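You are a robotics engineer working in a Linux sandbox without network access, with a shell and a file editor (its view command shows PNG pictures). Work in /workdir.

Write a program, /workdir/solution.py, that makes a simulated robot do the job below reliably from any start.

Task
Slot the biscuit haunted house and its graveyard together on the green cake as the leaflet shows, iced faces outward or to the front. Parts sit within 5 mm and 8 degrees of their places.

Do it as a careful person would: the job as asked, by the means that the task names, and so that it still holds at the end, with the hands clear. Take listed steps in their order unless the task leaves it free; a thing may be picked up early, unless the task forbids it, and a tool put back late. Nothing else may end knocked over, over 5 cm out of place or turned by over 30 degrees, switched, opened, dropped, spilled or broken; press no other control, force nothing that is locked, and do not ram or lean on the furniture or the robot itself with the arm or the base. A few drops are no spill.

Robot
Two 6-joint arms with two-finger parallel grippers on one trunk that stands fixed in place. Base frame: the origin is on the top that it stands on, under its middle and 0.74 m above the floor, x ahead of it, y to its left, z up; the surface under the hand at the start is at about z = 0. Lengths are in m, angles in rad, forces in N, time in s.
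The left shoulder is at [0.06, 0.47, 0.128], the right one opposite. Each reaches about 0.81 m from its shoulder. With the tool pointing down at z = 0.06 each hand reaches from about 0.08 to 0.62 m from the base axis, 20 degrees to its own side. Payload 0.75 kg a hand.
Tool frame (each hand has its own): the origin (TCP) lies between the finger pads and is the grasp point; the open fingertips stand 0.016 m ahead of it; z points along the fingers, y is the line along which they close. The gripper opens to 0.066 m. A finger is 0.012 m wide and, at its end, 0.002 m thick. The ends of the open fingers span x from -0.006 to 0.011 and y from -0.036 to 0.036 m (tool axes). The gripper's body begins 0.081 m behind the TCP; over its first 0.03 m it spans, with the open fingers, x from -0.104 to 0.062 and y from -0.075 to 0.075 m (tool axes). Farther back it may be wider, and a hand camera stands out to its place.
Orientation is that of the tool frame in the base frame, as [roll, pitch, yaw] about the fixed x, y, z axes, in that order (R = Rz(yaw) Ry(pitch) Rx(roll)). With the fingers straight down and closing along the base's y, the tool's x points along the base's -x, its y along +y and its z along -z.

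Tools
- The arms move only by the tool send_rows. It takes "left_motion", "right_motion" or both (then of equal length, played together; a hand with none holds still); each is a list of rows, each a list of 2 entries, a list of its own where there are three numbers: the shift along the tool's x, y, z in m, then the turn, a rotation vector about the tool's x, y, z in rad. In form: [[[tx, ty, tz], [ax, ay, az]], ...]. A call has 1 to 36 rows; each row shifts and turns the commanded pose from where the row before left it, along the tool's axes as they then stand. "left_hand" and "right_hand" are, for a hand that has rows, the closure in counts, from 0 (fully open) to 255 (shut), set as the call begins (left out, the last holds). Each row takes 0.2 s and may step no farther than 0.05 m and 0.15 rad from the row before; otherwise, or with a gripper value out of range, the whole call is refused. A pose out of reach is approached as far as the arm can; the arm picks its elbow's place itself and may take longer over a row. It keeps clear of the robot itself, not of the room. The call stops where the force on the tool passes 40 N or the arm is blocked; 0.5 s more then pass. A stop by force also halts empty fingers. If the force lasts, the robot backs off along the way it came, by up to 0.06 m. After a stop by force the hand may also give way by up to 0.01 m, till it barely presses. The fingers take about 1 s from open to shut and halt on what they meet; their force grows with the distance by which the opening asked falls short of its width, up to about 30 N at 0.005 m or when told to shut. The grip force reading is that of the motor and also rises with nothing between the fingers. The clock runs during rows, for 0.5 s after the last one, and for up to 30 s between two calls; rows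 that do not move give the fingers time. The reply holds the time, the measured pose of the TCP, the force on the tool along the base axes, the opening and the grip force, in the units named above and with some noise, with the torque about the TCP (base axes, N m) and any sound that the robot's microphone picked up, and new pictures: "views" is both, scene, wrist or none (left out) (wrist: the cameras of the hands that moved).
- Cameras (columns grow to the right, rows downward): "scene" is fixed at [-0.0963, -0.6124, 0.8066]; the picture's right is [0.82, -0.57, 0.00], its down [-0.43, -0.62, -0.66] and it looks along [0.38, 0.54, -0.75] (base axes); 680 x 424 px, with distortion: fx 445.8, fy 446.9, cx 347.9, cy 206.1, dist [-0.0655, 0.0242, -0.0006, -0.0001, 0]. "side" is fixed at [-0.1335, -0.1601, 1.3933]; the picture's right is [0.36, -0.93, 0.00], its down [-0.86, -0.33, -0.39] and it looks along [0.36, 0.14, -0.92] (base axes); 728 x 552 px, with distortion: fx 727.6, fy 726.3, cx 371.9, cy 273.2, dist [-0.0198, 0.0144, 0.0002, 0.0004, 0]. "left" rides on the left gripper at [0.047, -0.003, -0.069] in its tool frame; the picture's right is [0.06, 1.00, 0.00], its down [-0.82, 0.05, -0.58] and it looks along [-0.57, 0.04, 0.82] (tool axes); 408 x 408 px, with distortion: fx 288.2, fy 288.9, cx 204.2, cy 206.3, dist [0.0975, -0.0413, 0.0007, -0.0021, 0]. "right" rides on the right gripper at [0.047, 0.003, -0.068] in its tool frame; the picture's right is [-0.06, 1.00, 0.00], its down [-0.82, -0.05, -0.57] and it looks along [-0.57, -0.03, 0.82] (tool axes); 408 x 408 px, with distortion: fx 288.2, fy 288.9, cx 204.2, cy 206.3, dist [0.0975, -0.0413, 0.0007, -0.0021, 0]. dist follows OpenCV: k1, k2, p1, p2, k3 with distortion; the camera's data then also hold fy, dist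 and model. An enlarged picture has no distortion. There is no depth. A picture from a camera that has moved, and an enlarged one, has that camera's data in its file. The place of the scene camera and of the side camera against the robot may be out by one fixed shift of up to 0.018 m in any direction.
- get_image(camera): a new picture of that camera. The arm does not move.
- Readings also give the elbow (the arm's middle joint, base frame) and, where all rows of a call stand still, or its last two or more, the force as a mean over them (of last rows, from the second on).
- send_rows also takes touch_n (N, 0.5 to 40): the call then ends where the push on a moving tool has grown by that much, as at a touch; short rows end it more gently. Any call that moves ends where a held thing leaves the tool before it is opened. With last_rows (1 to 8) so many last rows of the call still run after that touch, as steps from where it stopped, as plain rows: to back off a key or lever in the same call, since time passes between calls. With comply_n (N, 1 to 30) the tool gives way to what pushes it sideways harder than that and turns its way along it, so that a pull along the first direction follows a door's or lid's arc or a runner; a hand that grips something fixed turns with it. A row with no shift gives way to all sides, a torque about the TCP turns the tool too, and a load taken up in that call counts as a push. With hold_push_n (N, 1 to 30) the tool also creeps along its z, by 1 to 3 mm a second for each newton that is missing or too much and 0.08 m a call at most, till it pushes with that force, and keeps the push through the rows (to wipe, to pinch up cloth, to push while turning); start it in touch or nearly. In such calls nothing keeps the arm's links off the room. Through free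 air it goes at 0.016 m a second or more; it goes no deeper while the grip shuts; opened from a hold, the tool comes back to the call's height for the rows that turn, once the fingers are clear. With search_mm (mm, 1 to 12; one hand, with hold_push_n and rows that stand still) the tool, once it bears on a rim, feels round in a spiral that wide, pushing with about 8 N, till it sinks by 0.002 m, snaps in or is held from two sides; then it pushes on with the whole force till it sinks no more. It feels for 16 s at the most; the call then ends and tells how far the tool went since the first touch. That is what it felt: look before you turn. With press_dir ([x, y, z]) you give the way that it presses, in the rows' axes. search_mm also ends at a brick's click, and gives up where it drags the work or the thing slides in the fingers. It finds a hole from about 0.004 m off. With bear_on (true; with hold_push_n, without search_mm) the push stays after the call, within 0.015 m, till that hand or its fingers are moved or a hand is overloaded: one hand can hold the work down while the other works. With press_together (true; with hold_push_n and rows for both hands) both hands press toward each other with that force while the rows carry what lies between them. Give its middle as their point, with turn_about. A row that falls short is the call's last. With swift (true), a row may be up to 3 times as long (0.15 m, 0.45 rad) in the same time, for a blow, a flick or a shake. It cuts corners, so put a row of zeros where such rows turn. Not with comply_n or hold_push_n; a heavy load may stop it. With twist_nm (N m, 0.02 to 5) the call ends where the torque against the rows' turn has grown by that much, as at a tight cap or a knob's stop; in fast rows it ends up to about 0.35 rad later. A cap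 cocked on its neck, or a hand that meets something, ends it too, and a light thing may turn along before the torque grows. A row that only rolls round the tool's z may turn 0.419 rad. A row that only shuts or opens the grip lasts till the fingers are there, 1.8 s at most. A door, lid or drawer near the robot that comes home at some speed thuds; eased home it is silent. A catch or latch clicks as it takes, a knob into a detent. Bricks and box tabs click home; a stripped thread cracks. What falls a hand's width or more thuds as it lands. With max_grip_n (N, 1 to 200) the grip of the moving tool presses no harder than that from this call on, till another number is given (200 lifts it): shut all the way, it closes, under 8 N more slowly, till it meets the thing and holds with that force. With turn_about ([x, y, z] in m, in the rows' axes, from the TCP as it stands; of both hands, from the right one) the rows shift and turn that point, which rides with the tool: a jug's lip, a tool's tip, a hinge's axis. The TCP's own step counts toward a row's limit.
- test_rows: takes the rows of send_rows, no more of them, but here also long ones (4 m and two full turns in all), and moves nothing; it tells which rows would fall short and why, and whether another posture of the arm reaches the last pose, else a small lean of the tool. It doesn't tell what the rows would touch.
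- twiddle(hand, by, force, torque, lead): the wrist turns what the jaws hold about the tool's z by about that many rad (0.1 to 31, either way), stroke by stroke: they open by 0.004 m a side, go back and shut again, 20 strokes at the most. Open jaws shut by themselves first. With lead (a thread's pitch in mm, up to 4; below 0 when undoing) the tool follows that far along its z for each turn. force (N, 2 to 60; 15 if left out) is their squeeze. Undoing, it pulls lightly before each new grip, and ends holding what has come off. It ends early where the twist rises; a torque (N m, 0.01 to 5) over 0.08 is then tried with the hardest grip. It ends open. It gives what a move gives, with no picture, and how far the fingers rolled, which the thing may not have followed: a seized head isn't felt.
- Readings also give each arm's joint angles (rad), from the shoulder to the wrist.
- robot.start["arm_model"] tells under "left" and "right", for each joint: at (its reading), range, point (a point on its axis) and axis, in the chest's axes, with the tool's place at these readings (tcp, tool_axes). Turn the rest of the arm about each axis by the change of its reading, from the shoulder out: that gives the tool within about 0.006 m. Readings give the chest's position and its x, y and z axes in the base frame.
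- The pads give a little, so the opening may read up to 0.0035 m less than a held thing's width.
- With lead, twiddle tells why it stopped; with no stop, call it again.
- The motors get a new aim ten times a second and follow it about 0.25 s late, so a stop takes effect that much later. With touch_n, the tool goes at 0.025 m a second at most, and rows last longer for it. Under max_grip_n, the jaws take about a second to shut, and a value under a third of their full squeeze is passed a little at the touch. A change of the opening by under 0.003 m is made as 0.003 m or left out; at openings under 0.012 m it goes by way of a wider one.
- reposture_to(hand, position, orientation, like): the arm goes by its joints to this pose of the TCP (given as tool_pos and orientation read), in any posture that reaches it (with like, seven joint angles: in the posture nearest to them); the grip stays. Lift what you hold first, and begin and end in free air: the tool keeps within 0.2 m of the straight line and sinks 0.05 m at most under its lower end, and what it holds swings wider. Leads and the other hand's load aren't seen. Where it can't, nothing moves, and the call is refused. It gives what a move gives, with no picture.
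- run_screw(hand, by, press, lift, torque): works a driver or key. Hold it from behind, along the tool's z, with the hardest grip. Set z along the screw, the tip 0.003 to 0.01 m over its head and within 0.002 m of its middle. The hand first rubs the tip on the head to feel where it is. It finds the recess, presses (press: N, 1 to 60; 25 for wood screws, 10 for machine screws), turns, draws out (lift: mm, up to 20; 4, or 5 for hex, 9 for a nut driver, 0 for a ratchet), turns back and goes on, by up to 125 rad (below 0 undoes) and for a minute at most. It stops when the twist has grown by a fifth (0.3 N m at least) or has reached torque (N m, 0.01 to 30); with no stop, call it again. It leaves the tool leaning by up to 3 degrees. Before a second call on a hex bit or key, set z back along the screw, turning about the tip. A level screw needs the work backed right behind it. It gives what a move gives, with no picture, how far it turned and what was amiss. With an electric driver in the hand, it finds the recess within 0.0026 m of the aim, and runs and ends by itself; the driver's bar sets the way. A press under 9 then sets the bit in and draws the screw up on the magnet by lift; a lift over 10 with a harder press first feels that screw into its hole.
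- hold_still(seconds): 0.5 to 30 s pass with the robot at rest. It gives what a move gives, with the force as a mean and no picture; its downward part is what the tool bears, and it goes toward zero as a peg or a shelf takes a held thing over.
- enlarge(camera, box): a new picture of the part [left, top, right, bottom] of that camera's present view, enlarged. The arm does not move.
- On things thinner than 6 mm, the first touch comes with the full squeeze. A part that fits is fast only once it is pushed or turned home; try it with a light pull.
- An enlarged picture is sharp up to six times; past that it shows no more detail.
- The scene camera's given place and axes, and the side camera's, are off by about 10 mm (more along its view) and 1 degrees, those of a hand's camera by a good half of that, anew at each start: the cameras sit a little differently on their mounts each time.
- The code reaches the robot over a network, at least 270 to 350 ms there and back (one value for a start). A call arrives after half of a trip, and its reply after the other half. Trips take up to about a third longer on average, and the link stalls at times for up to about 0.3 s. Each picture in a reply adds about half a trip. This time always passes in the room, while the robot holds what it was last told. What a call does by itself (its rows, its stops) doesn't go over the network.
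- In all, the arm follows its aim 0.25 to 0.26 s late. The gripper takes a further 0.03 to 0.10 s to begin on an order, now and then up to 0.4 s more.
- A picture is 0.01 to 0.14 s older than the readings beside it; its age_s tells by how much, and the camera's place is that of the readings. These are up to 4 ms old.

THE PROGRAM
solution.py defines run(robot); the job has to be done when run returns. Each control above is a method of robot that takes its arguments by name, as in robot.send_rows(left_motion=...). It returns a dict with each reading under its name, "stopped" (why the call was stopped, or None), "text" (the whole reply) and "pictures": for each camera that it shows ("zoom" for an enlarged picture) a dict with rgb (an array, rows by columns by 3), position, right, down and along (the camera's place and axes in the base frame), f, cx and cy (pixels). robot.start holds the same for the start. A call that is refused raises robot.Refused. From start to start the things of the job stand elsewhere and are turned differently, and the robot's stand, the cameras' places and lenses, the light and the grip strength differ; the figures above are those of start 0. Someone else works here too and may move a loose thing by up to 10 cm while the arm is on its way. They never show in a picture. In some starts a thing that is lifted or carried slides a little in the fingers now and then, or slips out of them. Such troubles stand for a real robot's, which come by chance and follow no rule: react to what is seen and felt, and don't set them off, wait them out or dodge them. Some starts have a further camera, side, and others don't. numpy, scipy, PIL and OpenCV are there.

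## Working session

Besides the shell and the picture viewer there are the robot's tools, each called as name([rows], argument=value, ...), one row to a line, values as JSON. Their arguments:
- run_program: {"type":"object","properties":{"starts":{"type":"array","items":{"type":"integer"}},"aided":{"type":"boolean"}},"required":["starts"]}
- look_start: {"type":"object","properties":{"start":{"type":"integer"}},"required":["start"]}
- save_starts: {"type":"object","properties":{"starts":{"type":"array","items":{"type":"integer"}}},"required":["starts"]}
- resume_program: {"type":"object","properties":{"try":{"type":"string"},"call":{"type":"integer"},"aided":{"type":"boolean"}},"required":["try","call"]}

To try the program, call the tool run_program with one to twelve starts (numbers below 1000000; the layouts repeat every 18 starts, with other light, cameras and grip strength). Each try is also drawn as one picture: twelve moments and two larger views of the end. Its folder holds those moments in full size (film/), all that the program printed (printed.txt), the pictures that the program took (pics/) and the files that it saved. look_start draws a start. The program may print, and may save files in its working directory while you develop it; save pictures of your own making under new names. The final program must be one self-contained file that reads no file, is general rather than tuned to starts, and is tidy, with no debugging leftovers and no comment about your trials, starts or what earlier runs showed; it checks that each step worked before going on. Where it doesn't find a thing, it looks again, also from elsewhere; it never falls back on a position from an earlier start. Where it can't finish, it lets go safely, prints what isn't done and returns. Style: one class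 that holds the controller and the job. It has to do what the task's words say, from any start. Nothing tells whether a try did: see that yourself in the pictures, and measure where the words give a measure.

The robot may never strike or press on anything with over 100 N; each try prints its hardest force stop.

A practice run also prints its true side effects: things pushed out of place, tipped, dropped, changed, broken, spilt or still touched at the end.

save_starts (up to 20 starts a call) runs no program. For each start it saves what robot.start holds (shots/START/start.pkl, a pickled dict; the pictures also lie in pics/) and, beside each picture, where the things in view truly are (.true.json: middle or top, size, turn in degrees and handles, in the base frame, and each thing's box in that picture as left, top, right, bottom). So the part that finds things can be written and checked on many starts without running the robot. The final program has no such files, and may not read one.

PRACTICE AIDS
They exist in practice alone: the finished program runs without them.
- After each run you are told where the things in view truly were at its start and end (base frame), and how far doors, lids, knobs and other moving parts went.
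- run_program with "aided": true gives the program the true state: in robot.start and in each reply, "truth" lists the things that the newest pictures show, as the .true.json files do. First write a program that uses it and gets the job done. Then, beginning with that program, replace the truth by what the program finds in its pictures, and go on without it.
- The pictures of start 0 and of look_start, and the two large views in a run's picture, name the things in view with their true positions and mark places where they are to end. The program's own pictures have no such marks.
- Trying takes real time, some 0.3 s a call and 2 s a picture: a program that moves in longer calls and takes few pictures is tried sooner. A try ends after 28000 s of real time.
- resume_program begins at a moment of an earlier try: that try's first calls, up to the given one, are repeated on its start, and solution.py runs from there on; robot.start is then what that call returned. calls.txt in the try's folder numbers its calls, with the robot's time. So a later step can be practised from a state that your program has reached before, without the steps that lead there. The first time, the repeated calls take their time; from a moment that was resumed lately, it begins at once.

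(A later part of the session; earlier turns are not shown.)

```bash
cd /workdir/dev && cat src/e_hand* src/m_motion*
```

```text
# ---------------------------------------------------------------- the robot's own shape (mm)

PINCH = np.array([4.5, 0, 14]) * MM
WIDE_OPEN = 66 * MM
BESIDE_BISCUIT, RUN_UP, PINCH_STROKE = 8.0 * MM, 10.6 * MM, 4.2 * MM
GENTLE_GRIP, SURE_GRIP = 4, 1.6
SWING_LIMIT = 1.2e-4
HANDOVER_COST = 5
HAND_BLOCKS = [block(-22, 23, -76, 76, -101, -70), block(22, 65, -12, 12, -93, -70),
               block(-112, -39, -28, 28, -140, -92), block(-39, 33, -32, 32, -230, -84)]
FINGER_BLOCKS = [block(-2, 11, 0, 4, 12, 17.5), block(-4, 13, 0, 8, 3, 12), block(-9, 15, 1, 13, -8, 3),
                 block(-15, 19, 2, 20, -26, -8), block(-26, 28, 2, 26, -72, -26)]
UPPER_BLOCKS = [block(-22, 22, -25, 25, 0, 315), block(-10, 90, -35, 35, 270, 330)]
FOREARM_BLOCKS = [block(-22, 22, -25, 25, 0, 150), block(-32, 32, -36, 36, 150, 310)]
PEDESTAL = [(prism(circle(0, 0, 105), -128, -53), HERE), (block(-37, 37, -57, 57, -53, 60), HERE)]
POLE = [(prism(circle(5, 0, 55), 0, 75), HERE), (block(-25, 25, -25, 25, 0, 700), pose(0.02 * X) @ spin(Y, -0.32)),
        (block(-190, -50, -70, 70, 590, 740), HERE)]
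MIRROR = np.diag([1.0, -1.0, 1.0, 1.0])

HAND_BALLS = np.vstack([balls_of(b, size, 5) for b, size in zip(HAND_BLOCKS, (27, 23, 26, 36))])
JUTTING_BALLS = np.vstack([balls_of(b, 27) for b in HAND_BLOCKS[:3]])
FINGER_BALLS = np.vstack([balls_of(b, size) for b, size in zip(FINGER_BLOCKS, (4.5, 8, 12, 17, 23))])
UPPER_BALLS = np.vstack([balls_of(b, size, 2) for b, size in zip(UPPER_BLOCKS, (45, 33))])[3:]
FOREARM_BALLS = np.vstack([balls_of(b, size, 3) for b, size in zip(FOREARM_BLOCKS, (45, 55))])


def finger_poses(gap):
    return [side @ pose(gap / 2 * Y) for side in (HERE, MIRROR)]


def finger_solids(T, gap):
    return [(b, T @ F) for b in FINGER_BLOCKS for F in finger_poses(gap)]


def hand_solids(T, gap):
    return [(b, T) for b in HAND_BLOCKS] + finger_solids(T, gap)


def hand_balls(gap):
    return np.vstack([HAND_BALLS] + [moved_balls(F, FINGER_BALLS) for F in finger_poses(gap)])


def random_grips(shape, random):
    """Tool poses, in a part's frame, that pinch its faces from all sides, and the cost of each."""
    count = 1500 if shape.round else 24000
    widest = 1.3 * SWING_LIMIT / shape.area
    points = random.uniform(*np.clip(shape.box, (-widest, 0, 0), (widest, 1, 0)), (count, 3))
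    base = spin(X, 90 * DEG) @ spin(Z, math.pi * random.integers(0, 2, count)) @ pose(-PINCH)
    grips = spin(Z, random.uniform(-math.pi, math.pi, count)) @ base
    if shape.round:
        return pose(shape.centre) @ spin(Y, random.uniform(0, 2 * math.pi, count)) @ grips @ pose(3 * MM * Z), np.zeros(count)
    grips = pose(points) @ grips
    pad = apply(grips, PINCH + np.array([(0, 0, 0), (-6, 0, 2), (6, 0, 2)]) * MM)
    depth = -from_outline(shape, pad)
    keep = (depth[:, 0] > 3.5 * MM) & (depth.min(axis=1) > 0)
    grips, depth = grips[keep][:12000], depth[keep][:12000]
    keep = room_of(moved_balls(grips, HAND_BALLS), [(shape, HERE)], 5 * MM) > 2 * MM
    cost = short_of(depth, np.array([12, 9, 9]) * MM, 4 * MM).mean(axis=1) + (way_out(shape, grips) / 0.08) ** 2
    return grips[keep], cost[keep]


def way_out(shape, grips):
    """How far the tool has to draw back till its fingers are clear of the part."""
    local = apply(invert(grips), shape.balls[:, :3])
    deep = np.where(abs(local[..., 0]) < 35 * MM, shape.balls[:, 3] - local[..., 2], 0)
    return deep.max(axis=-1) + 32 * MM


def drawn_back(T, distance):
    return T @ pose(-np.multiply.outer(distance, Z))


def squared(grip):
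    """The nearest grip in which the fingers lie flat on a biscuit's faces."""
    y, z = Z * np.sign(grip[2, 1]), unit(grip[:3, 2] * (1, 1, 0))
    return pose(apply(grip, PINCH) * (1, 1, 0), np.array([np.cross(y, z), y, z]).T) @ pose(-PINCH)


def lever(shape, T, grips):
    """The way from the pinch to the centre of mass, for a part at this pose."""
    return (T[..., :3, :3] @ (shape.centre - apply(grips, PINCH))[..., None])[..., 0]


def swing(shape, T, grips):
    """How hard a part's weight turns it between the fingers; at one, a light pinch still holds."""
    torque = np.cross(lever(shape, T, grips), Z) * shape.area
    return abs((torque * (T @ grips)[..., :3, 1]).sum(axis=-1)) / SWING_LIMIT


def leverage(shape, T, grips):
    """The cost of a part's weight twisting it in the fingers."""
    arm, turning = lever(shape, T, grips), swing(shape, T, grips)
    cost = turning ** 2 + short_of(1.1, turning, 0.1) + (length(arm[..., :2]) / 0.05) ** 2
    return np.where(turning < 1.8, cost + short_of(-arm[..., 2], 0.01, 0.03), np.inf)


class Builder:
    """Controls both arms and builds the house. A step that fails raises RuntimeError."""

    def __init__(self, robot):
        self.robot = robot
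        self.random = np.random.default_rng(0)
        self.arms = self.left, self.right = [self.new_arm(name) for name in ("left", "right")]
        self.cake, self.scene, self.sightings = None, None, []
        self.racks = {}
        self.parts = [Record(kind=kind, shape=SHAPES[kind], rack=side, seat=standing(x, y, 6), pose=None, place=None)
                      for side, seats in SEATS.items() for kind, x, y in seats]
        self.parts.append(Record(kind="pumpkin", shape=SHAPES["pumpkin"], rack=None, pose=None, place=None))

    # ------------------------------------------------------------ arms: state

    def new_arm(self, name):
        """An arm's state. Its errors are the joints' offsets, the camera's and the base's;
        its grip is the tool's pose in the frame of the part that it holds, its load. Barred are
        the postures that the robot has declined."""
        start = self.robot.start
        shoulder = np.add(start["chest position"], start["arm_model"][name]["point"][1])
        side = np.sign(shoulder[1])
        arm = Record(name=name, side=side, shoulder=shoulder, errors=np.zeros(17), load=None, grip=None,
                     way_back=None, barred=[],
                     signs=np.array([-side, 1, 1, -side, 1, -side]), lens=make_view(start["pictures"][name]))
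        self.read(arm, start)
        arm.aim = arm.joints + give(arm.joints)[0]
        arm.mount = invert(shifted(chain(arm.joints)[0], shoulder)) @ arm.lens.pose
        return arm

    def read(self, arm, reply):
        """Takes the joint angles from a reply, sharpened by the finer reading of the tool."""
        q = np.delete(reply[arm.name + "_joint angles"], 2) * arm.signs
        T = shifted(chain(q)[0], arm.shoulder)
        R = Rotation.from_euler("xyz", reply[arm.name + "_orientation"]).as_matrix()
        miss = np.r_[reply[arm.name + "_tool_pos"] - T[:3, 3], turn_vector(R @ T[:3, :3].T)]
        J, weight = jacobian(q), np.repeat([50.0, 0.4], 3)
        arm.joints = q + np.linalg.solve(J.T @ (weight[:, None] * J) + np.eye(6), J.T @ (weight * miss))
        arm.gap, arm.squeeze = reply[arm.name + "_finger_gap"], reply[arm.name + "_grasp_force"]

    def other(self, arm):
        return self.right if arm is self.left else self.left

    def base(self, arm):
        return pose(arm.shoulder) @ twist(np.r_[arm.errors[12:], 0])

    def frames(self, arm, q):
        """Where the upper arm, the forearm and the tool truly are at these joint readings."""
        return [self.base(arm) @ F for F in frames(q + arm.errors[:6])]

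    def tool(self, arm, q=None):
        return self.frames(arm, arm.joints if q is None else q)[2]

    def mount(self, arm):
        return arm.mount @ twist(arm.errors[6:12])

    def joints(self, arm, T):
        """The joint readings at which the tool is truly at this pose."""
        return joints_for(invert(self.base(arm)) @ T) - arm.errors[:6]

    def holder(self, part):
        return next((arm for arm in self.arms if arm.load is part), None)

    def where(self, part):
        arm = self.holder(part)
        return self.tool(arm) @ invert(arm.grip) if arm else part.pose

    # ------------------------------------------------------------ arms: moving

    def holds(self, arm):
        return arm.squeeze > 0.4

    def rehearse(self, arm, aims):
        """Asks the robot whether it can go through these joint angles, before anything moves."""
        aims = aims[::-1][::1 + len(aims) // 36][::-1]
        reply = self.robot.test_rows(**{arm.name + "_motion": rows_through([arm.aim] + aims)})
        short = re.search(r"fall short: row (\d+)", reply["text"])
        if short:
            self.note("barred", arm.name, aims[int(short[1]) - 1], reply["text"][:200])
            arm.barred.append(aims[int(short[1]) - 1])
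            raise RuntimeError(f"the {arm.name} arm cannot reach there")

    def send(self, arm, aims, alarms=15, **options):
        """Sends rows that lead the arm's aim through these joint angles. A light pinch can be
        taken for a lost one; the rows then go on, as long as the fingers still feel their load."""
        steps = [arm.aim]
        for aim in aims:
            far, turned = apart(frames(steps[-1])[2], frames(aim)[2])
            count = 2 + int(max(far / 0.046, turned / 0.138, abs(aim - steps[-1]).max() / 0.16))
            steps += list(np.linspace(steps[-1], aim, count)[1:])
        rows = rows_through(steps)
        for first in range(0, len(rows), 36):
            try:
                reply = self.robot.send_rows(**{arm.name + "_motion": rows[first:first + 36]}, **options)
            except self.robot.Refused as refusal:
                raise RuntimeError(f"the {arm.name} arm refused: {refusal}") from refusal
            for each in self.arms:
                self.read(each, reply)
            stop = reply["stopped"] or ("out of reach" if "out of reach" in reply["text"] else "")
            arm.aim = arm.joints if reply["stopped"] else steps[min(first + 36, len(rows))]
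            self.note("stop", arm.name, stop[:60], [(each.gap * 1e3, each.squeeze) for each in self.arms]) if stop else 0
            if any(each.load and not self.holds(each) for each in self.arms):
                raise RuntimeError("it has slipped out of the fingers")
            row = re.search(r"row (\d+).*left the tool", stop)
            if row and alarms:
                return self.send(arm, steps[first + int(row[1]):] + steps[-1:], alarms - 1)
            if stop:
                raise RuntimeError(f"the {arm.name} arm stopped: {stop}")

    def follow(self, arm, path, **options):
        """Moves through joint angles, leading each joint by its sag and friction, then lets the
        aim rest where the joints hold still. What is missed corrects the reckoned aim."""
        aims, way, before = [], np.zeros(6), arm.joints
        for q in path:
            sag, friction = give(q)
            way = np.where(abs(q - before) > 1e-5, np.sign(q - before), way)
            aims.append(q + sag + way * friction)
            before = q
        if len(path) > 4:
            self.rehearse(arm, aims)
        self.send(arm, aims + [aims[-1]] * 2 + [path[-1] + sag], **options)
        arm.aim = arm.aim - 0.6 * (path[-1] - arm.joints)

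    def slide(self, arm, *goals, step=0.015):
        """Moves the tool in straight lines through some poses."""
        path, start = [], self.tool(arm)
        for goal in goals:
            far, turned = apart(start, goal)
            count = 1 + int(1.8 * max(far / step, turned / (6 * step)))
            path += [self.joints(arm, blend(start, goal, t)) for t in eased(count)]
            start = goal
        if abs(np.diff([arm.joints] + path, axis=0)).max() > 0.5:
            raise RuntimeError(f"the {arm.name} arm cannot go straight there")
        needed = abs(path - arm.joints).max(axis=0) > 0.0015
        self.follow(arm, np.where(needed, path, arm.joints))

    def settle(self, arm, goal, frame, within, tries=8):
        """Nudges the fewest joints, again and again, till a frame that rides with the tool is at
        its goal within so many mm along, and mrad about, its axes."""
        scale = np.array(within) * MM
        for attempt in range(tries + 1):
            F = self.tool(arm) @ frame
            miss = untwist(invert(F) @ goal @ frame) / scale
            if abs(miss).max() < 1 + 0.1 * attempt or attempt == tries:
                self.note("settled", arm.name, attempt, miss * within)
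                return
            J = np.kron(np.eye(2), F[:3, :3].T) @ jacobian(arm.joints + arm.errors[:6], frame[:3, 3]) / scale[:, None]
            A = J * JOINT_SETS[:, None]
            nudges = np.linalg.solve(A.swapaxes(1, 2) @ A + 400 * np.eye(6), (miss @ A)[..., None])[..., 0]
            risk = JOINT_SETS @ (((J * NUDGE_NOISE) ** 2).sum(axis=0) + 1e-3)
            self.follow(arm, [arm.joints + nudges[np.argmin(length(miss - nudges @ J.T) ** 2 + risk)]])

    def ask_fingers(self, arm, gap, force=200):
        self.send(arm, [arm.aim], max_grip_n=force, **{arm.name + "_hand": int(round(255 * (1 - gap / WIDE_OPEN)))})

    def set_fingers(self, arm, gap):
        if abs(gap - arm.gap) > 3 * MM:
            self.ask_fingers(arm, gap)

    # ------------------------------------------------------------ arms: keeping clear

    def things(self, *without):
        """The solids of the job that no hand holds."""
        solids = [(CAKE, self.cake)] + [(RACK, T) for T in self.racks.values()]
        return solids + [(part.shape, part.pose) for part in self.parts if part.pose is not None
                         and not self.holder(part) and not any(part is other for other in without)]

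    def surroundings(self, *without):
        """All that stands still. Till a rack is found, its whole side is kept clear of."""
        solids = self.things(*without) + [(shape, self.scene @ T) for shape, T in ROOM] + POLE
        return solids + [(RACK_ZONES[side], self.scene) for side in SEATS if side not in self.racks]

    def body(self, arm, q=None, gap=None):
        """The solids of an arm, now or at these joint readings."""
        upper, fore, tool = self.frames(arm, arm.joints if q is None else q)
        return ([(b, upper) for b in UPPER_BLOCKS] + [(b, fore) for b in FOREARM_BLOCKS]
                + hand_solids(tool, arm.gap if gap is None else gap))

    def loaded_body(self, arm):
        return self.body(arm) + ([(arm.load.shape, self.where(arm.load))] if arm.load else [])

    def room(self, arm, q, solids, gap=None):
        """For a stack of joint readings, how far the arm is from the solids and from itself.
        Without a gap, the hand is as it is now, with its load."""
        upper, fore, tool = self.frames(arm, q)
        balls = hand_balls(arm.gap if gap is None else gap)
        if gap is None and arm.load:
            balls = np.vstack([balls, moved_balls(invert(arm.grip), arm.load.shape.balls)])
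        hand = moved_balls(tool, balls)
        links = np.hstack([moved_balls(upper, UPPER_BALLS), moved_balls(fore, FOREARM_BALLS)])
        itself = [
            room_of(moved_balls(invert(upper) @ tool, balls), [(b, HERE) for b in UPPER_BLOCKS], 0.02),
            room_of(moved_balls(invert(fore) @ tool, JUTTING_BALLS), [(FOREARM_BLOCKS[1], HERE)], 0.02) + 5 * MM,
            room_of(moved_balls(spin(Z, -q[:, 0]) @ pose(-arm.shoulder) @ tool, balls), PEDESTAL) * 0.35 + 6 * MM]
        itself += [0.2 * length((q - barred) * JOINT_TRAVEL) - MM for barred in arm.barred]
        return np.min([room_of(hand, solids, 0.02), room_of(links, solids, 0.02), *itself], axis=0)

    def strain(self, arm, stages, cost, gap, solids, least=2 * MM):
        """Adds to the costs of some choices what the postures and the tight spots of their tool
        poses cost, stage by stage; infinite where one is out of reach or too near something."""
        cost, q = np.array(cost, float), np.zeros((len(stages), len(cost), 6))
        spare, room = np.full((2, len(cost)), 1.0)
        left = np.flatnonzero(np.isfinite(cost))
        for k, poses in enumerate(stages):
            q[k, left] = self.joints(arm, poses[left])
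            spare[left] = np.minimum(spare[left], spare_travel(q[k, left]))
            left = left[(spare[left] > 0.03 * (least > 0)) & (abs(q[k, left] - q[0, left]).max(axis=1) < 1.2)]
        for k in range(len(stages)):
            room[left] = np.minimum(room[left], self.room(arm, q[k, left], solids, gap))
            left = left[room[left] > least]
        total = np.full(len(cost), np.inf)
        total[left] = (cost + short_of(spare, 0.4, 0.25) + short_of(room, least + 7 * MM, 4 * MM))[left]
        return total

    def route(self, arm, goal, margin, steady):
        """Corners of a free way to some joint angles, or None. Next to its ends the way may be
        as tight as they are. On a steady way the load does not swing."""
        solids = self.surroundings() + self.loaded_body(self.other(arm))
        nodes = np.array([arm.joints, goal])
        tight = self.room(arm, nodes, solids) - 1.5 * MM
        steady = steady and arm.load is not None and arm.load.shape.area > 0.003

        def turning(q):
            return swing(arm.load.shape, self.tool(arm, q) @ invert(arm.grip), arm.grip)

        def free(q):
            away = length((q[:, None] - nodes[:2]) * JOINT_TRAVEL)
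            clear = self.room(arm, q, solids) > np.minimum((tight + 0.12 * away).min(axis=1), margin)
            return clear & (turning(q) < max(turning(nodes[:2]).max(), 1) + 0.3) if steady else clear

        known = {}
        for spread in (0, 0.03, 0.06, 0.1, 0.15, 0.2):
            if spread:
                share = np.clip(self.random.uniform(-0.3, 1.3, (250, 1)), 0, 1)
                q = arm.joints + share * (goal - arm.joints) + self.random.normal(0, 2 * spread, (250, 6)) * (0, 0, 0, 1, 1, 1)
                tools = shifted(self.tool(arm, q), self.random.normal(spread * Z, 0.7 * spread, (250, 3)))
                if steady:
                    T = tools @ invert(arm.grip)
                    tools = pose(T[:, :3, 3], about(Z, yaw_of(T) + 90 * DEG)) @ UPRIGHT @ arm.grip
                q = self.joints(arm, tools)
                q = q[spare_travel(q) > 0.05]
                nodes = np.vstack([nodes, q[free(q)][:16]])
            ways = length((nodes[:, None] - nodes) * JOINT_TRAVEL)
            while True:
                costs = ways + 0.03
                for pair, is_free in known.items():
                    costs[pair] *= is_free
                totals, before = dijkstra(costs, indices=0, return_predecessors=True)
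                if not np.isfinite(totals[1]):
                    break
                corners = [1]
                while corners[0]:
                    corners.insert(0, before[corners[0]])
                for a, b in zip(corners, corners[1:]):
                    if (a, b) not in known:
                        known[a, b] = free(np.linspace(nodes[a], nodes[b], 3 + int(ways[a, b] / 0.008))).all()
                    if not known[a, b]:
                        break
                else:
                    return nodes[corners]
        return None

    def travel(self, arm, goal, make_room=True):
        """Moves to joint angles by a free way; the other arm makes room if it has to."""
        other = self.other(arm)
        crowded = make_room and self.room(arm, goal[None], self.loaded_body(other))[0] < 12 * MM
        corners = None if crowded else self.route(arm, goal, 14 * MM, True)
        if corners is None and make_room:
            self.park(other)
            corners = self.route(arm, goal, 14 * MM, True)
        if corners is None:
            corners = self.route(arm, goal, 6 * MM, False)
        if corners is None:
            raise RuntimeError(f"the {arm.name} arm has no free way")
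        self.note("travel", arm.name, (self.tool(arm, corners[1:])[:, :3, 3] * 1e3).round().astype(int).tolist())
        path = []
        for start, end in zip(corners, corners[1:]):
            count = 2 + int(1.8 * max(length((end - start) * JOINT_TRAVEL) / 0.04, abs(end - start).max() / 0.14))
            path += [start + (end - start) * t for t in eased(count)]
        self.follow(arm, path)

    def park(self, arm):
        """Takes the arm to its own side, clear of the work."""
        height = 0.33 if arm.load else 0.26
        T = pose((0.35, arm.side * 0.36, height), about(Y, 165 * DEG))
        if apart(T, self.tool(arm))[0] > 0.02:
            self.travel(arm, self.joints(arm, T), make_room=False)
```

```bash
cd /workdir/dev && cat src/n_look*
```

```text
    # ------------------------------------------------------------ looking

    def look(self, arm, around=None):
        """A picture from the hand's camera, enlarged round some points if they are given, with
        the camera's true pose."""
        box = None
        if around is not None:
            arm.lens.pose = self.tool(arm) @ self.mount(arm)
            pixels, width = project(arm.lens, around), arm.lens.rgb.shape[1]
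            finest = width * arm.lens.focal[0] / (2500 * length(around.mean(axis=0) - arm.lens.pose[:3, 3]))
            half = max(np.ptp(pixels, axis=0).max() + 40, finest) / 2
            if half < 0.42 * width:
                middle = np.clip((pixels.min(axis=0) + pixels.max(axis=0)) / 2, half, width - half)
                box = [int(v) for v in (*(middle - half), *(middle + half))]
        if box:
            view = make_view(self.robot.enlarge(camera=arm.name, box=box)["pictures"]["zoom"])
        else:
            view = make_view(self.robot.get_image(camera=arm.name)["pictures"][arm.name])
        view.arm, view.joints, view.pose = arm, arm.joints, self.tool(arm) @ self.mount(arm)
        view.vague = finger_solids(self.tool(arm), arm.gap) + self.body(self.other(arm))
        return view

    def vantage(self, arm, points, solids, normal=None, facing=0.75, reach=(0.15, 0.34), steep=(12, 70), unlike=()):
        """Joint angles from which the hand's camera sees the first of some sets of points, and if
        it can the others. It faces them along their normal, and from another side than some eyes."""
        count, focus = 3000, points[0].mean(axis=0)
        rise, heading = self.random.uniform(*steep, count) * DEG, self.random.uniform(-math.pi, math.pi, count)
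        distance = self.random.uniform(*reach, count)
        R = about(Z, heading) @ about(Y, 90 * DEG + rise) @ about(Z, self.random.uniform(-math.pi, math.pi, count))
        sight = R[..., 2]
        cameras = pose(focus - distance[:, None] * sight, R @ about(X, -14 * DEG))
        tools = cameras @ invert(self.mount(arm))
        cost = 0.6 * (distance / 0.2) ** 2
        if normal is not None:
            cost += short_of(abs(sight @ normal), facing, 0.22)
        for eye in unlike:
            cost += short_of(length(sight - unit(focus - eye)), 0.9, 0.2)
        q = self.joints(arm, tools)
        cost += length((q - arm.joints) * JOINT_TRAVEL)
        cost[spare_travel(q) < 0.1] = np.inf
        cost[np.argsort(cost)[500:]] = np.inf
        cost = self.strain(arm, [tools], cost, WIDE_OPEN, solids, 11 * MM)
        best = np.argsort(cost)[:min(120, np.isfinite(cost).sum())]
        for k, group in enumerate(points):
            local = apply(invert(cameras[best]), group)
            x, y = local[..., 0] / local[..., 2], local[..., 1] / local[..., 2]
            seen = (abs(x) < 0.66) & (abs(y) < 0.66) & ((y < -0.2) | (abs(x) < 0.33))
            seen &= ~hidden(solids, np.repeat(cameras[best, :3, 3], len(group), axis=0),
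                            np.tile(group, (len(best), 1)), -0.7 * MM).reshape(seen.shape)
            cost[best] += (2.5 if k else 7) * (1 - seen.mean(axis=1))
        if not len(best):
            raise RuntimeError(f"the {arm.name} camera cannot get a view")
        best = best[np.argmin(cost[best])]
        self.note("vantage", arm.name, cost[best], distance[best], round(rise[best] / DEG), round(heading[best] / DEG))
        return q[best]

    def look_from(self, arm, q, around=None):
        self.set_fingers(arm, WIDE_OPEN)
        self.travel(arm, q, make_room=not self.other(arm).load)
        return self.look(arm, around)

    def two_looks(self, arm, points, solids, normal, **options):
        """Pictures of some sets of points from two sides. The hand stays where it faces them."""
        solids, around = self.surroundings() + solids, np.vstack(points)
        facing = self.vantage(arm, points, solids, normal, **options)
        eye = (self.tool(arm, facing) @ self.mount(arm))[:3, 3]
        aside = self.vantage(arm, points, solids, normal, facing=0.45, unlike=[eye], **options)
        return [self.look_from(arm, q, around) for q in (aside, facing)]

    def in_view(self):
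        """All solids of the job that may hide one another."""
        return self.things() + [(arm.load.shape, self.where(arm.load)) for arm in self.arms if arm.load]

    def cake_sights(self, view, T):
        return [(view, visible_edges(view, [(CAKE, T)], T, self.in_view()[1:]))]

    def true_up(self, view):
        """Corrects a picture's pose by the cake's edges in it."""
        fit = refine(self.cake_sights(view, self.cake), self.cake, [0.7 * MM] * 3 + [0.002] * 3)
        self.note("true up", view.arm.name, round(fit.support, 2), fit.count, untwist(invert(self.cake) @ fit.pose) * 1e3)
        view.pose = self.cake @ invert(fit.pose) @ view.pose
        return view

    def fit_part(self, part, views, T, spread, frame=None, prior=None):
        """Fits a part's pose to pictures, starting from T. It may differ from the prior by about the
        spread: mm along, and degrees about, the axes of a frame. Both are T if left out."""
        spread, frame = np.array(spread) * np.repeat([MM, DEG], 3), T if frame is None else frame
        inner, others = invert(frame) @ T, self.things(part)
        prior = frame if prior is None else prior @ invert(inner)

        def sights(F):
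            solid = (part.shape, F @ inner)
            return [(view, visible_edges(view, [solid], F, others + [solid])) for view in views]

        def fitted(F):
            F = refine(sights(F), F, spread, (7, 5, 4, 3), prior).pose
            return refine(sights(F), F, spread, (3, 2, 2), prior)

        fits = [fitted(frame)]
        if fits[0].support < 0.72 or part.shape.round:
            shifts = grid(*[(axis * 2 * MM, int(2.5 * s / (2 * MM))) for axis, s in zip(frame[:3, :3].T, spread)])
            if part.shape.round:
                poses = T @ turned_at(part.shape.centre, leanings(2.5 * spread[3:].max(), 6 * DEG))
                fits.append(fitted(likeliest(views, part.shape, poses, shifts, others) @ invert(inner)))
            else:
                size = length(np.cross(apply(inner, part.shape.marks)[:, None], np.eye(3))).max(axis=0)
                turns = grid(*[(axis * 3 * MM / r, int(2.5 * s * r / (3 * MM))) for axis, r, s in zip(np.eye(3), size, spread[3:])])
                fits.append(fitted(search(sights(frame), [frame @ pose(R=turn(v)) for v in turns], shifts, 2.5)))
        fit = fits[-1] if fits[-1].support > fits[0].support + 0.03 else fits[0]
        self.note("fit", part.kind, [round(f.support, 2) for f in fits], fit.count, untwist(invert(frame) @ fit.pose) * np.repeat([1e3, 1 / DEG], 3))
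        fit.pose = fit.pose @ inner
        self.keep("fit", views, part.kind, T, fit.pose, others)
        return fit

    # ------------------------------------------------------------ calibrating

    def calibrate(self):
        """Fits both arms' errors and the cake's pose to all sightings of the cake."""
        spread = np.r_[ARM_SPREAD, ARM_SPREAD, 0.1, 0.1, 0.002, 0.3]
        for _ in range(6):
            known = np.r_[self.left.errors, self.right.errors, 0, 0, self.cake[2, 3] - CAKE_TOP, 0]
            H, g = np.diag(spread ** -2.0), known / spread ** 2
            for seen in self.sightings:
                arm = seen.arm
                camera = self.tool(arm, seen.joints) @ self.mount(arm)
                miss = untwist(invert(self.cake @ seen.camera) @ camera)
                to_camera = np.kron(np.eye(2), camera[:3, :3].T)
                J, first = np.zeros((6, 38)), 0 if arm is self.left else 17
                J[:, first:first + 6] = to_camera @ jacobian(seen.joints + arm.errors[:6], self.mount(arm)[:3, 3])
                J[:, first + 6:first + 12] = np.eye(6)
                J[:, first + 12:first + 17] = carried(invert(camera) @ pose(arm.shoulder))[:, :5]
                J[:, 34:] = -carried(invert(camera) @ self.cake)[:, [0, 1, 2, 5]]
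                seen.misfit = math.sqrt(miss @ seen.weight @ miss / 6)
                weight = seen.weight / (1 + (seen.misfit / 2) ** 2)
                H, g = H + J.T @ weight @ J, g + J.T @ weight @ miss
            step = -np.linalg.solve(H, g)
            self.left.errors, self.right.errors = self.left.errors + step[:17], self.right.errors + step[17:34]
            self.scene = self.cake = self.cake @ flat_pose(*step[34:])

    def add_sighting(self, view, fit):
        """Keeps where a picture puts its camera relative to the cake, and how surely."""
        camera = invert(fit.pose) @ view.pose
        covariance = np.linalg.inv(carried(camera).T @ fit.information @ carried(camera)) + np.diag(VIEW_SPREAD ** 2)
        if not self.sightings:
            self.cake = flat_pose(*fit.pose[:2, 3], CAKE_TOP, yaw_of(fit.pose))
        self.sightings.append(Record(arm=view.arm, joints=view.joints, camera=camera, weight=np.linalg.inv(covariance)))
        self.calibrate()

    def rough_cake(self, *views):
        """Where the green patch in some pictures puts the cake, or None."""
        masks, grounds = zip(*[from_above(view, np.float32(greenness(view.rgb) > 0.22), CAKE_TOP) for view in views])
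        cover, T = match_slab(np.max(masks, axis=0), grounds[0], CAKE, np.arange(-30, 31, 3) * DEG)
        return T if cover > 0.25 else None

    def find_cake(self, view, near):
        """Fits the cake to a hand's picture, though the camera's pose is only roughly known."""
        poses = [near @ turned_at(CAKE_MIDDLE, flat_pose(0, 0, z, yaw))
                 for yaw in np.arange(-15, 16, 2.5) * DEG for z in (-0.02, 0, 0.02)]
        green = Record(**vars(view))
        green.tones = np.clip(greenness(view.rgb), 0, 0.4)
        T = search([(green, visible_edges(view, [(CAKE, near)], near))], poses,
                   grid((4 * MM * X, 15), (4 * MM * Y, 15)), 2.5)
        return self.fit_cake(view, T)

    def fit_cake(self, view, near):
        """The cake's pose in a picture, or None."""
        T = near
        for reaches in ((9, 7, 5, 4, 3, 2), (3, 2, 2)):
            fit = refine(self.cake_sights(view, T), T, [0.02] * 3 + [0.1] * 3, reaches)
            T = fit.pose
        self.note("cake", view.arm.name, round(fit.support, 2), fit.count, untwist(invert(near) @ fit.pose) * 1e3)
        return fit if fit.support > 0.6 and fit.count > 120 else None

    def cake_view(self, arm, tried):
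        """A posture that shows the cake from well above all things, unlike those tried."""
        count, target = 4000, apply(self.cake, CAKE_MIDDLE)
        rise, heading, roll = self.random.uniform((40, -90, -180), (85, 90, 180), (count, 3)).T * DEG
        R = about(Z, heading) @ about(Y, 90 * DEG + rise) @ about(Z, roll)
        tools = pose(target - self.random.uniform(0.27, 0.34, (count, 1)) * R[..., 2], R) @ invert(self.mount(arm))
        q, hand = self.joints(arm, tools), apply(tools, hand_balls(WIDE_OPEN)[:, :3])
        low, high = hand.min(axis=1), hand.max(axis=1)
        q = q[(spare_travel(q) > 0.15) & (abs(q[:, 3]) < 1.3) & (low[:, 2] > 0.21) & (low[:, 0] > 0.1)
              & (high[:, 0] < target[0] + 0.07) & (arm.side * tools[:, 1, 3] > -0.1)]
        q = q[self.room(arm, q, self.surroundings() + self.body(self.other(arm))) >= 0.02]
        weights = np.array([3, 2, 2, 1.5, 1.5, 0.7])
        if not tried:
            return q[np.argmin(length((q - np.median(q, axis=0)) * weights))]
        return q[np.argmax(length((q[:, None] - np.array(tried)) * weights).min(axis=1))]

    def learn_arms(self):
        """Finds the cake and looks at it from many postures, till both arms are calibrated."""
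        self.cake = self.rough_cake(*map(make_view, self.robot.start["pictures"].values()))
        if self.cake is None:
            self.cake = flat_pose(0.36, 0.1, CAKE_TOP, 0)
        self.scene = self.cake
        for arm in self.arms:
            self.park(arm)
        for arm in self.arms:
            tried, seen = [], 0
            while seen < 7:
                if len(tried) == 16:
                    raise RuntimeError("the cake is not to be seen")
                tried.append(self.cake_view(arm, tried))
                self.travel(arm, tried[-1])
                view = self.look(arm)
                near = self.cake if seen else self.rough_cake(view)
                fit = self.find_cake(view, near) if near is not None else None
                if fit:
                    self.add_sighting(view, fit)
                    seen += 1
            self.note("errors", arm.errors * 1e3, self.cake[:3, 3] * 1e3, yaw_of(self.cake) / DEG, np.array([s.misfit for s in self.sightings]))
            self.park(arm)

    def hone(self, arm):
        """Sharpens an arm's calibration by looks at the cake from close by, all round."""
        for k in range(10):
            middle = apply(self.cake, CAKE_MIDDLE + self.random.uniform(-1, 1, 3) * (0.04, 0.06, 0))
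            points, rise = middle + grid((0.04 * X, 1), (0.04 * Y, 1)) + 3 * MM * Z, (25, 45, 65)[k % 3]
            view = self.look_from(arm, self.vantage(arm, [points], self.surroundings(), about(Z, 2 * k) @ X,
                                                    steep=(rise - 8, rise + 8)))
            shifts = grid((1.3 * MM * view.pose[:3, 0], 7), (1.3 * MM * view.pose[:3, 1], 7))
            fit = self.fit_cake(view, search(self.cake_sights(view, self.cake), [self.cake], shifts, 1.6))
            if fit:
                self.add_sighting(view, fit)
        self.note("errors", arm.errors * 1e3, self.cake[:3, 3] * 1e3, yaw_of(self.cake) / DEG, np.array([s.misfit for s in self.sightings if s.arm is arm]))
        self.park(arm)

    # ------------------------------------------------------------ finding things

    def rack_sights(self, side, view, T):
        members = [(RACK, T)] + [(part.shape, T @ part.seat) for part in self.parts if part.rack == side]
        return [(view, visible_edges(view, members, T, members))]

    def fit_rack(self, side, view, T, least):
        """Fits a rack with its parts to a picture, starting from T; whether it was there."""
        start = T
        for reaches in ((7, 5, 4, 3), (3, 2, 2)):
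            fit = refine(self.rack_sights(side, view, T), T, (4 * MM, 4 * MM, 0.5 * MM, 0.001, 0.001, 0.02), reaches)
            T = flat_pose(*fit.pose[:2, 3], 0, yaw_of(fit.pose))
        self.note("rack", side, round(fit.support, 2), fit.count, untwist(invert(start) @ T) * 1e3)
        self.keep("rack", [view], side, start, T, [(RACK, T)] + [(p.shape, T @ p.seat) for p in self.parts if p.rack == side])
        if fit.support < least:
            return False
        self.racks[side] = T
        for part in self.parts:
            if part.rack == side:
                part.pose = T @ part.seat
        return True

    def find_rack(self, side):
        """Looks for the rack on one side of the cake."""
        arm, eyes = self.left if side == "left" else self.right, []
        near = self.racks.get(side, self.scene @ pose((RACK_ZONES[side].middle - RACK.middle) * (1, 1, 0) - CAKE_TOP * Z))
        poses = [near @ turned_at(RACK.middle, spin(Z, yaw)) for yaw in np.arange(-30, 31, 2) * DEG]
        points = apply(near, RACK.middle + grid((0.06 * X, 2), (0.06 * Y, 2)) + 0.04 * Z)
        for _ in range(4):
            view = self.look_from(arm, self.vantage(arm, [points], self.surroundings(), reach=(0.3, 0.38),
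                                                    steep=(50, 75), unlike=eyes))
            T = search(self.rack_sights(side, view, near), poses, grid((4 * MM * X, 27), (4 * MM * Y, 27)), 2.5)
            if self.fit_rack(side, view, T, 0.5):
                return
            eyes.append(view.pose[:3, 3])
        raise RuntimeError(f"the {side} rack is not to be seen")

    def sweep(self, likely):
        """Pictures of the table: of some likely spots, and then of all the rest."""
        spots = np.array([0.3, -0.09, 25 * MM]) + grid((0.16 * X, 2), (0.18 * Y, 2))
        for spot in likely + list(spots[np.argsort(length(spots - likely[-1]))]):
            arm = min([arm for arm in self.arms if not arm.load], key=lambda arm: length(arm.shoulder - spot))
            points = spot + grid((0.04 * X, 2), (0.04 * Y, 2))
            try:
                yield self.look_from(arm, self.vantage(arm, [points], self.surroundings(), reach=(0.25, 0.4), steep=(40, 85)))
            except RuntimeError as trouble:
                print(f"no view of a spot: {trouble}")

    def inspect(self, part, arm, spot):
        """Looks at an orange spot from two sides; the pumpkin's pose if it is there, else None."""
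        shape = part.shape
        points = spot + grid((0.025 * X, 1), (0.025 * Y, 1), (0.015 * Z, 1))
        try:
            views = self.two_looks(arm, [points], [], None, reach=(0.17, 0.3), steep=(25, 70))
        except RuntimeError:
            return None
        found = [min(orange_spots(view), key=lambda other: length(other - spot), default=None) for view in views]
        self.keep("spot", views, part.kind, pose(spot), pose(spot), [])
        if any(point is None for point in found):
            return None
        centre, miss = crossing(views, np.array(found))
        poses = pose(centre) @ UPRIGHT @ leanings(180 * DEG, 7 * DEG) @ pose(-shape.centre)
        poses = poses[abs(room_of(moved_balls(poses, shape.balls), self.surroundings())) < 5 * MM]
        self.note("spot", spot * 1e3, centre * 1e3, miss * 1e3, len(poses))
        if miss > 4 * MM or not len(poses):
            return None
        T = likeliest(views, shape, poses, grid(*[(1.5 * MM * axis, 1) for axis in np.eye(3)]), self.things())
        fit = self.fit_part(part, views, T, (2, 2, 2, 4, 1, 4), T @ pose(shape.centre))
        return fit.pose if fit.support > 0.45 else None

    def loose_spots(self, view):
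        """The orange spots in a picture that are not on a known thing."""
        solids = self.surroundings()
        return [spot for spot in orange_spots(view) if not hidden(solids, view.pose[:3, 3], spot[None], 2 * MM)[0]]

    def find_pumpkin(self, part):
        """Looks for the pumpkin where the fixed cameras see orange, where it last was, and all over."""
        overviews = [make_view(self.robot.get_image(camera=name)["pictures"][name])
                     for name in ("side", "scene") if name in self.robot.start["pictures"]]
        likely, tried = [spot for view in overviews for spot in self.loose_spots(view)[:1]], []
        self.note("likely", np.array(likely) * 1e3)
        for view in self.sweep(likely + [np.r_[part.last[:2, 3], 25 * MM]]):
            for spot in self.loose_spots(view)[:2]:
                if sum(length(spot - other) < 0.02 for other in tried) < 3:
                    tried.append(spot)
                    part.pose = self.inspect(part, view.arm, spot)
                    if part.pose is not None:
                        self.note("pumpkin", apply(part.pose, part.shape.centre) * 1e3, part.pose[:3, 1])
                        return
```

```bash
cd /workdir/dev && cat src/p_job*
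```

```text
    # ------------------------------------------------------------ planning

    def opening(self, part, leaving=False):
        """How wide the fingers stand when they go in on a part, or when they leave it."""
        return 44 * MM if part.shape.round else 14 * MM if leaving else 22 * MM

    def goals(self, place):
        """The poses that a place stands for, moved along with the parts that carry it."""
        carriers = [part for part in self.parts if part.kind in place.on]
        goals = [self.cake @ T for T in place.poses]
        if not carriers:
            return goals
        seat = place.poses[0][2, 3] * Y + 0.03 * Y
        meant = np.array([apply(self.cake @ part.place.poses[0], seat) for part in carriers])
        found = np.array([apply(part.pose, seat) for part in carriers])
        yaw = 0.0
        if len(carriers) == 2:
            yaw = np.cross(unit(meant[1] - meant[0]), unit(found[1] - found[0]))[2]
        motion = pose((found - meant).mean(axis=0)) @ turned_at(meant.mean(axis=0), spin(Z, yaw))
        return [motion @ T for T in goals]

    def above(self, arm, place, goal, lift):
        """A part's pose on its way down; it is skewed toward the arm till shortly before it engages."""
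        skew = -arm.side * place.skew * (lift > place.mouth + 6 * MM)
        return shifted(turned_at(goal[:3, 3], spin(Z, skew)) @ goal @ place.release, lift * Z)

    def taking_cost(self, arm, part, grips, cost):
        T, out = part.pose @ grips, way_out(part.shape, grips)
        stages = [T, drawn_back(T, out), drawn_back(T, out / 2), shifted(T, 0.05 * Z)]
        return self.strain(arm, stages, cost + leverage(part.shape, part.pose, grips), self.opening(part),
                           self.surroundings(part))

    def putting_cost(self, arm, part, place, goal, grips, cost, least=2 * MM):
        T, out = goal @ place.release @ grips, way_out(part.shape, grips)
        stages = [T, drawn_back(T, out), drawn_back(T, out / 2)]
        stages += [self.above(arm, place, goal, lift) @ grips for lift in np.linspace(place.clear, place.mouth + 8 * MM, 3)]
        return self.strain(arm, stages, cost + leverage(part.shape, goal @ place.release, grips), self.opening(part, True),
                           self.surroundings(part), least)

    def plan_handover(self, part, giver, first, first_cost, second, second_cost):
        """The best grips for both hands, and a pose of the part at which both can hold it."""
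        taker, gap, best = self.other(giver), self.opening(part), Record(cost=np.inf)
        a, b = [self.random.permutation(np.argsort(cost)[:min(1500, np.isfinite(cost).sum())])[:250]
                for cost in (first_cost, second_cost)]
        a, b = [index.ravel() for index in np.meshgrid(a, b)]
        cosine = (first[a, :3, 2] * second[b, :3, 2]).sum(axis=1)
        cost = first_cost[a] + second_cost[b] + short_of(cosine, -0.5, 0.5)
        order = np.argsort(np.where(cosine < 0.4, cost, np.inf))[:min(6000, (cosine < 0.4).sum())]
        a, b, cost = a[order], b[order], cost[order]
        room = room_of(moved_balls(invert(first[a]) @ second[b], hand_balls(gap)), hand_solids(HERE, gap), 0.015)
        cost = np.where(room > 4 * MM, cost + short_of(room, 12 * MM, 5 * MM), np.inf)
        solids, count = self.surroundings(part), 300
        for k in np.argsort(cost)[:min(12, np.isfinite(cost).sum())]:
            if cost[k] > best.cost:
                break
            A, B = first[a[k]], second[b[k]]
            down = unit(A[:3, 2] + B[:3, 2])
            across = unit(A[:3, 2] - B[:3, 2]) * -giver.side
            level = pose(R=np.array([np.cross(across, -down), across, -down])) @ pose(-part.shape.centre)
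            yaw, roll = self.random.uniform(-1, 1, (2, count)) * [[1.2], [0.7]]
            T = pose(self.random.uniform((0.16, -0.15, 0.1), (0.38, 0.15, 0.3), (count, 3))) @ spin(Z, yaw) @ spin(X, roll) @ level
            total = cost[k] + (leverage(part.shape, T, A) + leverage(part.shape, T, B)) / 2 + 3 * T[:, 2, 3]
            total[room_of(moved_balls(T, part.shape.balls), solids) < 0.03] = np.inf
            for arm, G in ((giver, A), (taker, B)):
                total = self.strain(arm, [T @ G, drawn_back(T @ G, way_out(part.shape, G))], total, gap, solids, 12 * MM)
            for n in np.argsort(total)[:4]:
                body = self.body(giver, self.joints(giver, T[n] @ A), gap)
                if total[n] < best.cost and self.room(taker, self.joints(taker, T[n] @ B)[None], body, gap)[0] > 4 * MM:
                    best = Record(cost=total[n], arm=giver, grip=A, meeting=T[n], second=B)
        best.cost += HANDOVER_COST
        return best

    def plan(self, part, place):
        """The cheapest way to take a part to a place: an arm and its grip, and either the goal, or
        a meeting with the other hand and that hand's grip. The other hand puts it in its place, or
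        else holds it for the first to take anew."""
        grips, quality = random_grips(part.shape, self.random)
        holder = self.holder(part)
        if holder:
            firsts = [(holder, holder.grip[None], np.zeros(1))]
        else:
            firsts = [(arm, grips, self.taking_cost(arm, part, grips, quality)) for arm in self.arms]
        firsts = [first for first in firsts if np.isfinite(first[2]).any()]
        best, goals = Record(cost=np.inf, meeting=None), self.goals(place)
        for arm, first, cost in firsts:
            for k, goal in enumerate(goals):
                total = self.putting_cost(arm, part, place, goal, first, cost, -1.5 * MM if holder else 2 * MM)
                if total.min() < best.cost:
                    best = Record(cost=total.min(), arm=arm, grip=first[total.argmin()], meeting=None, goal=k)
        for arm, first, cost in firsts:
            if best.cost > cost.min() + HANDOVER_COST + 3:
                last = np.min([self.putting_cost(self.other(arm), part, place, goal, grips, quality) for goal in goals], axis=0)
                best = min(best, self.plan_handover(part, arm, first, cost, grips, last), key=lambda plan: plan.cost)
        for arm, first, cost in firsts:
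            if not np.isfinite(best.cost):
                last = np.min([self.putting_cost(arm, part, place, goal, grips, quality) for goal in goals], axis=0)
                cosine = grips[:, :3, 2] @ grips[last.argmin(), :3, 2]
                relay = np.where(cosine < 0.1, quality + short_of(-cosine, 0.3, 0.3) + last.min() + HANDOVER_COST, np.inf)
                best = self.plan_handover(part, arm, first, cost, grips, relay)
        return best
```

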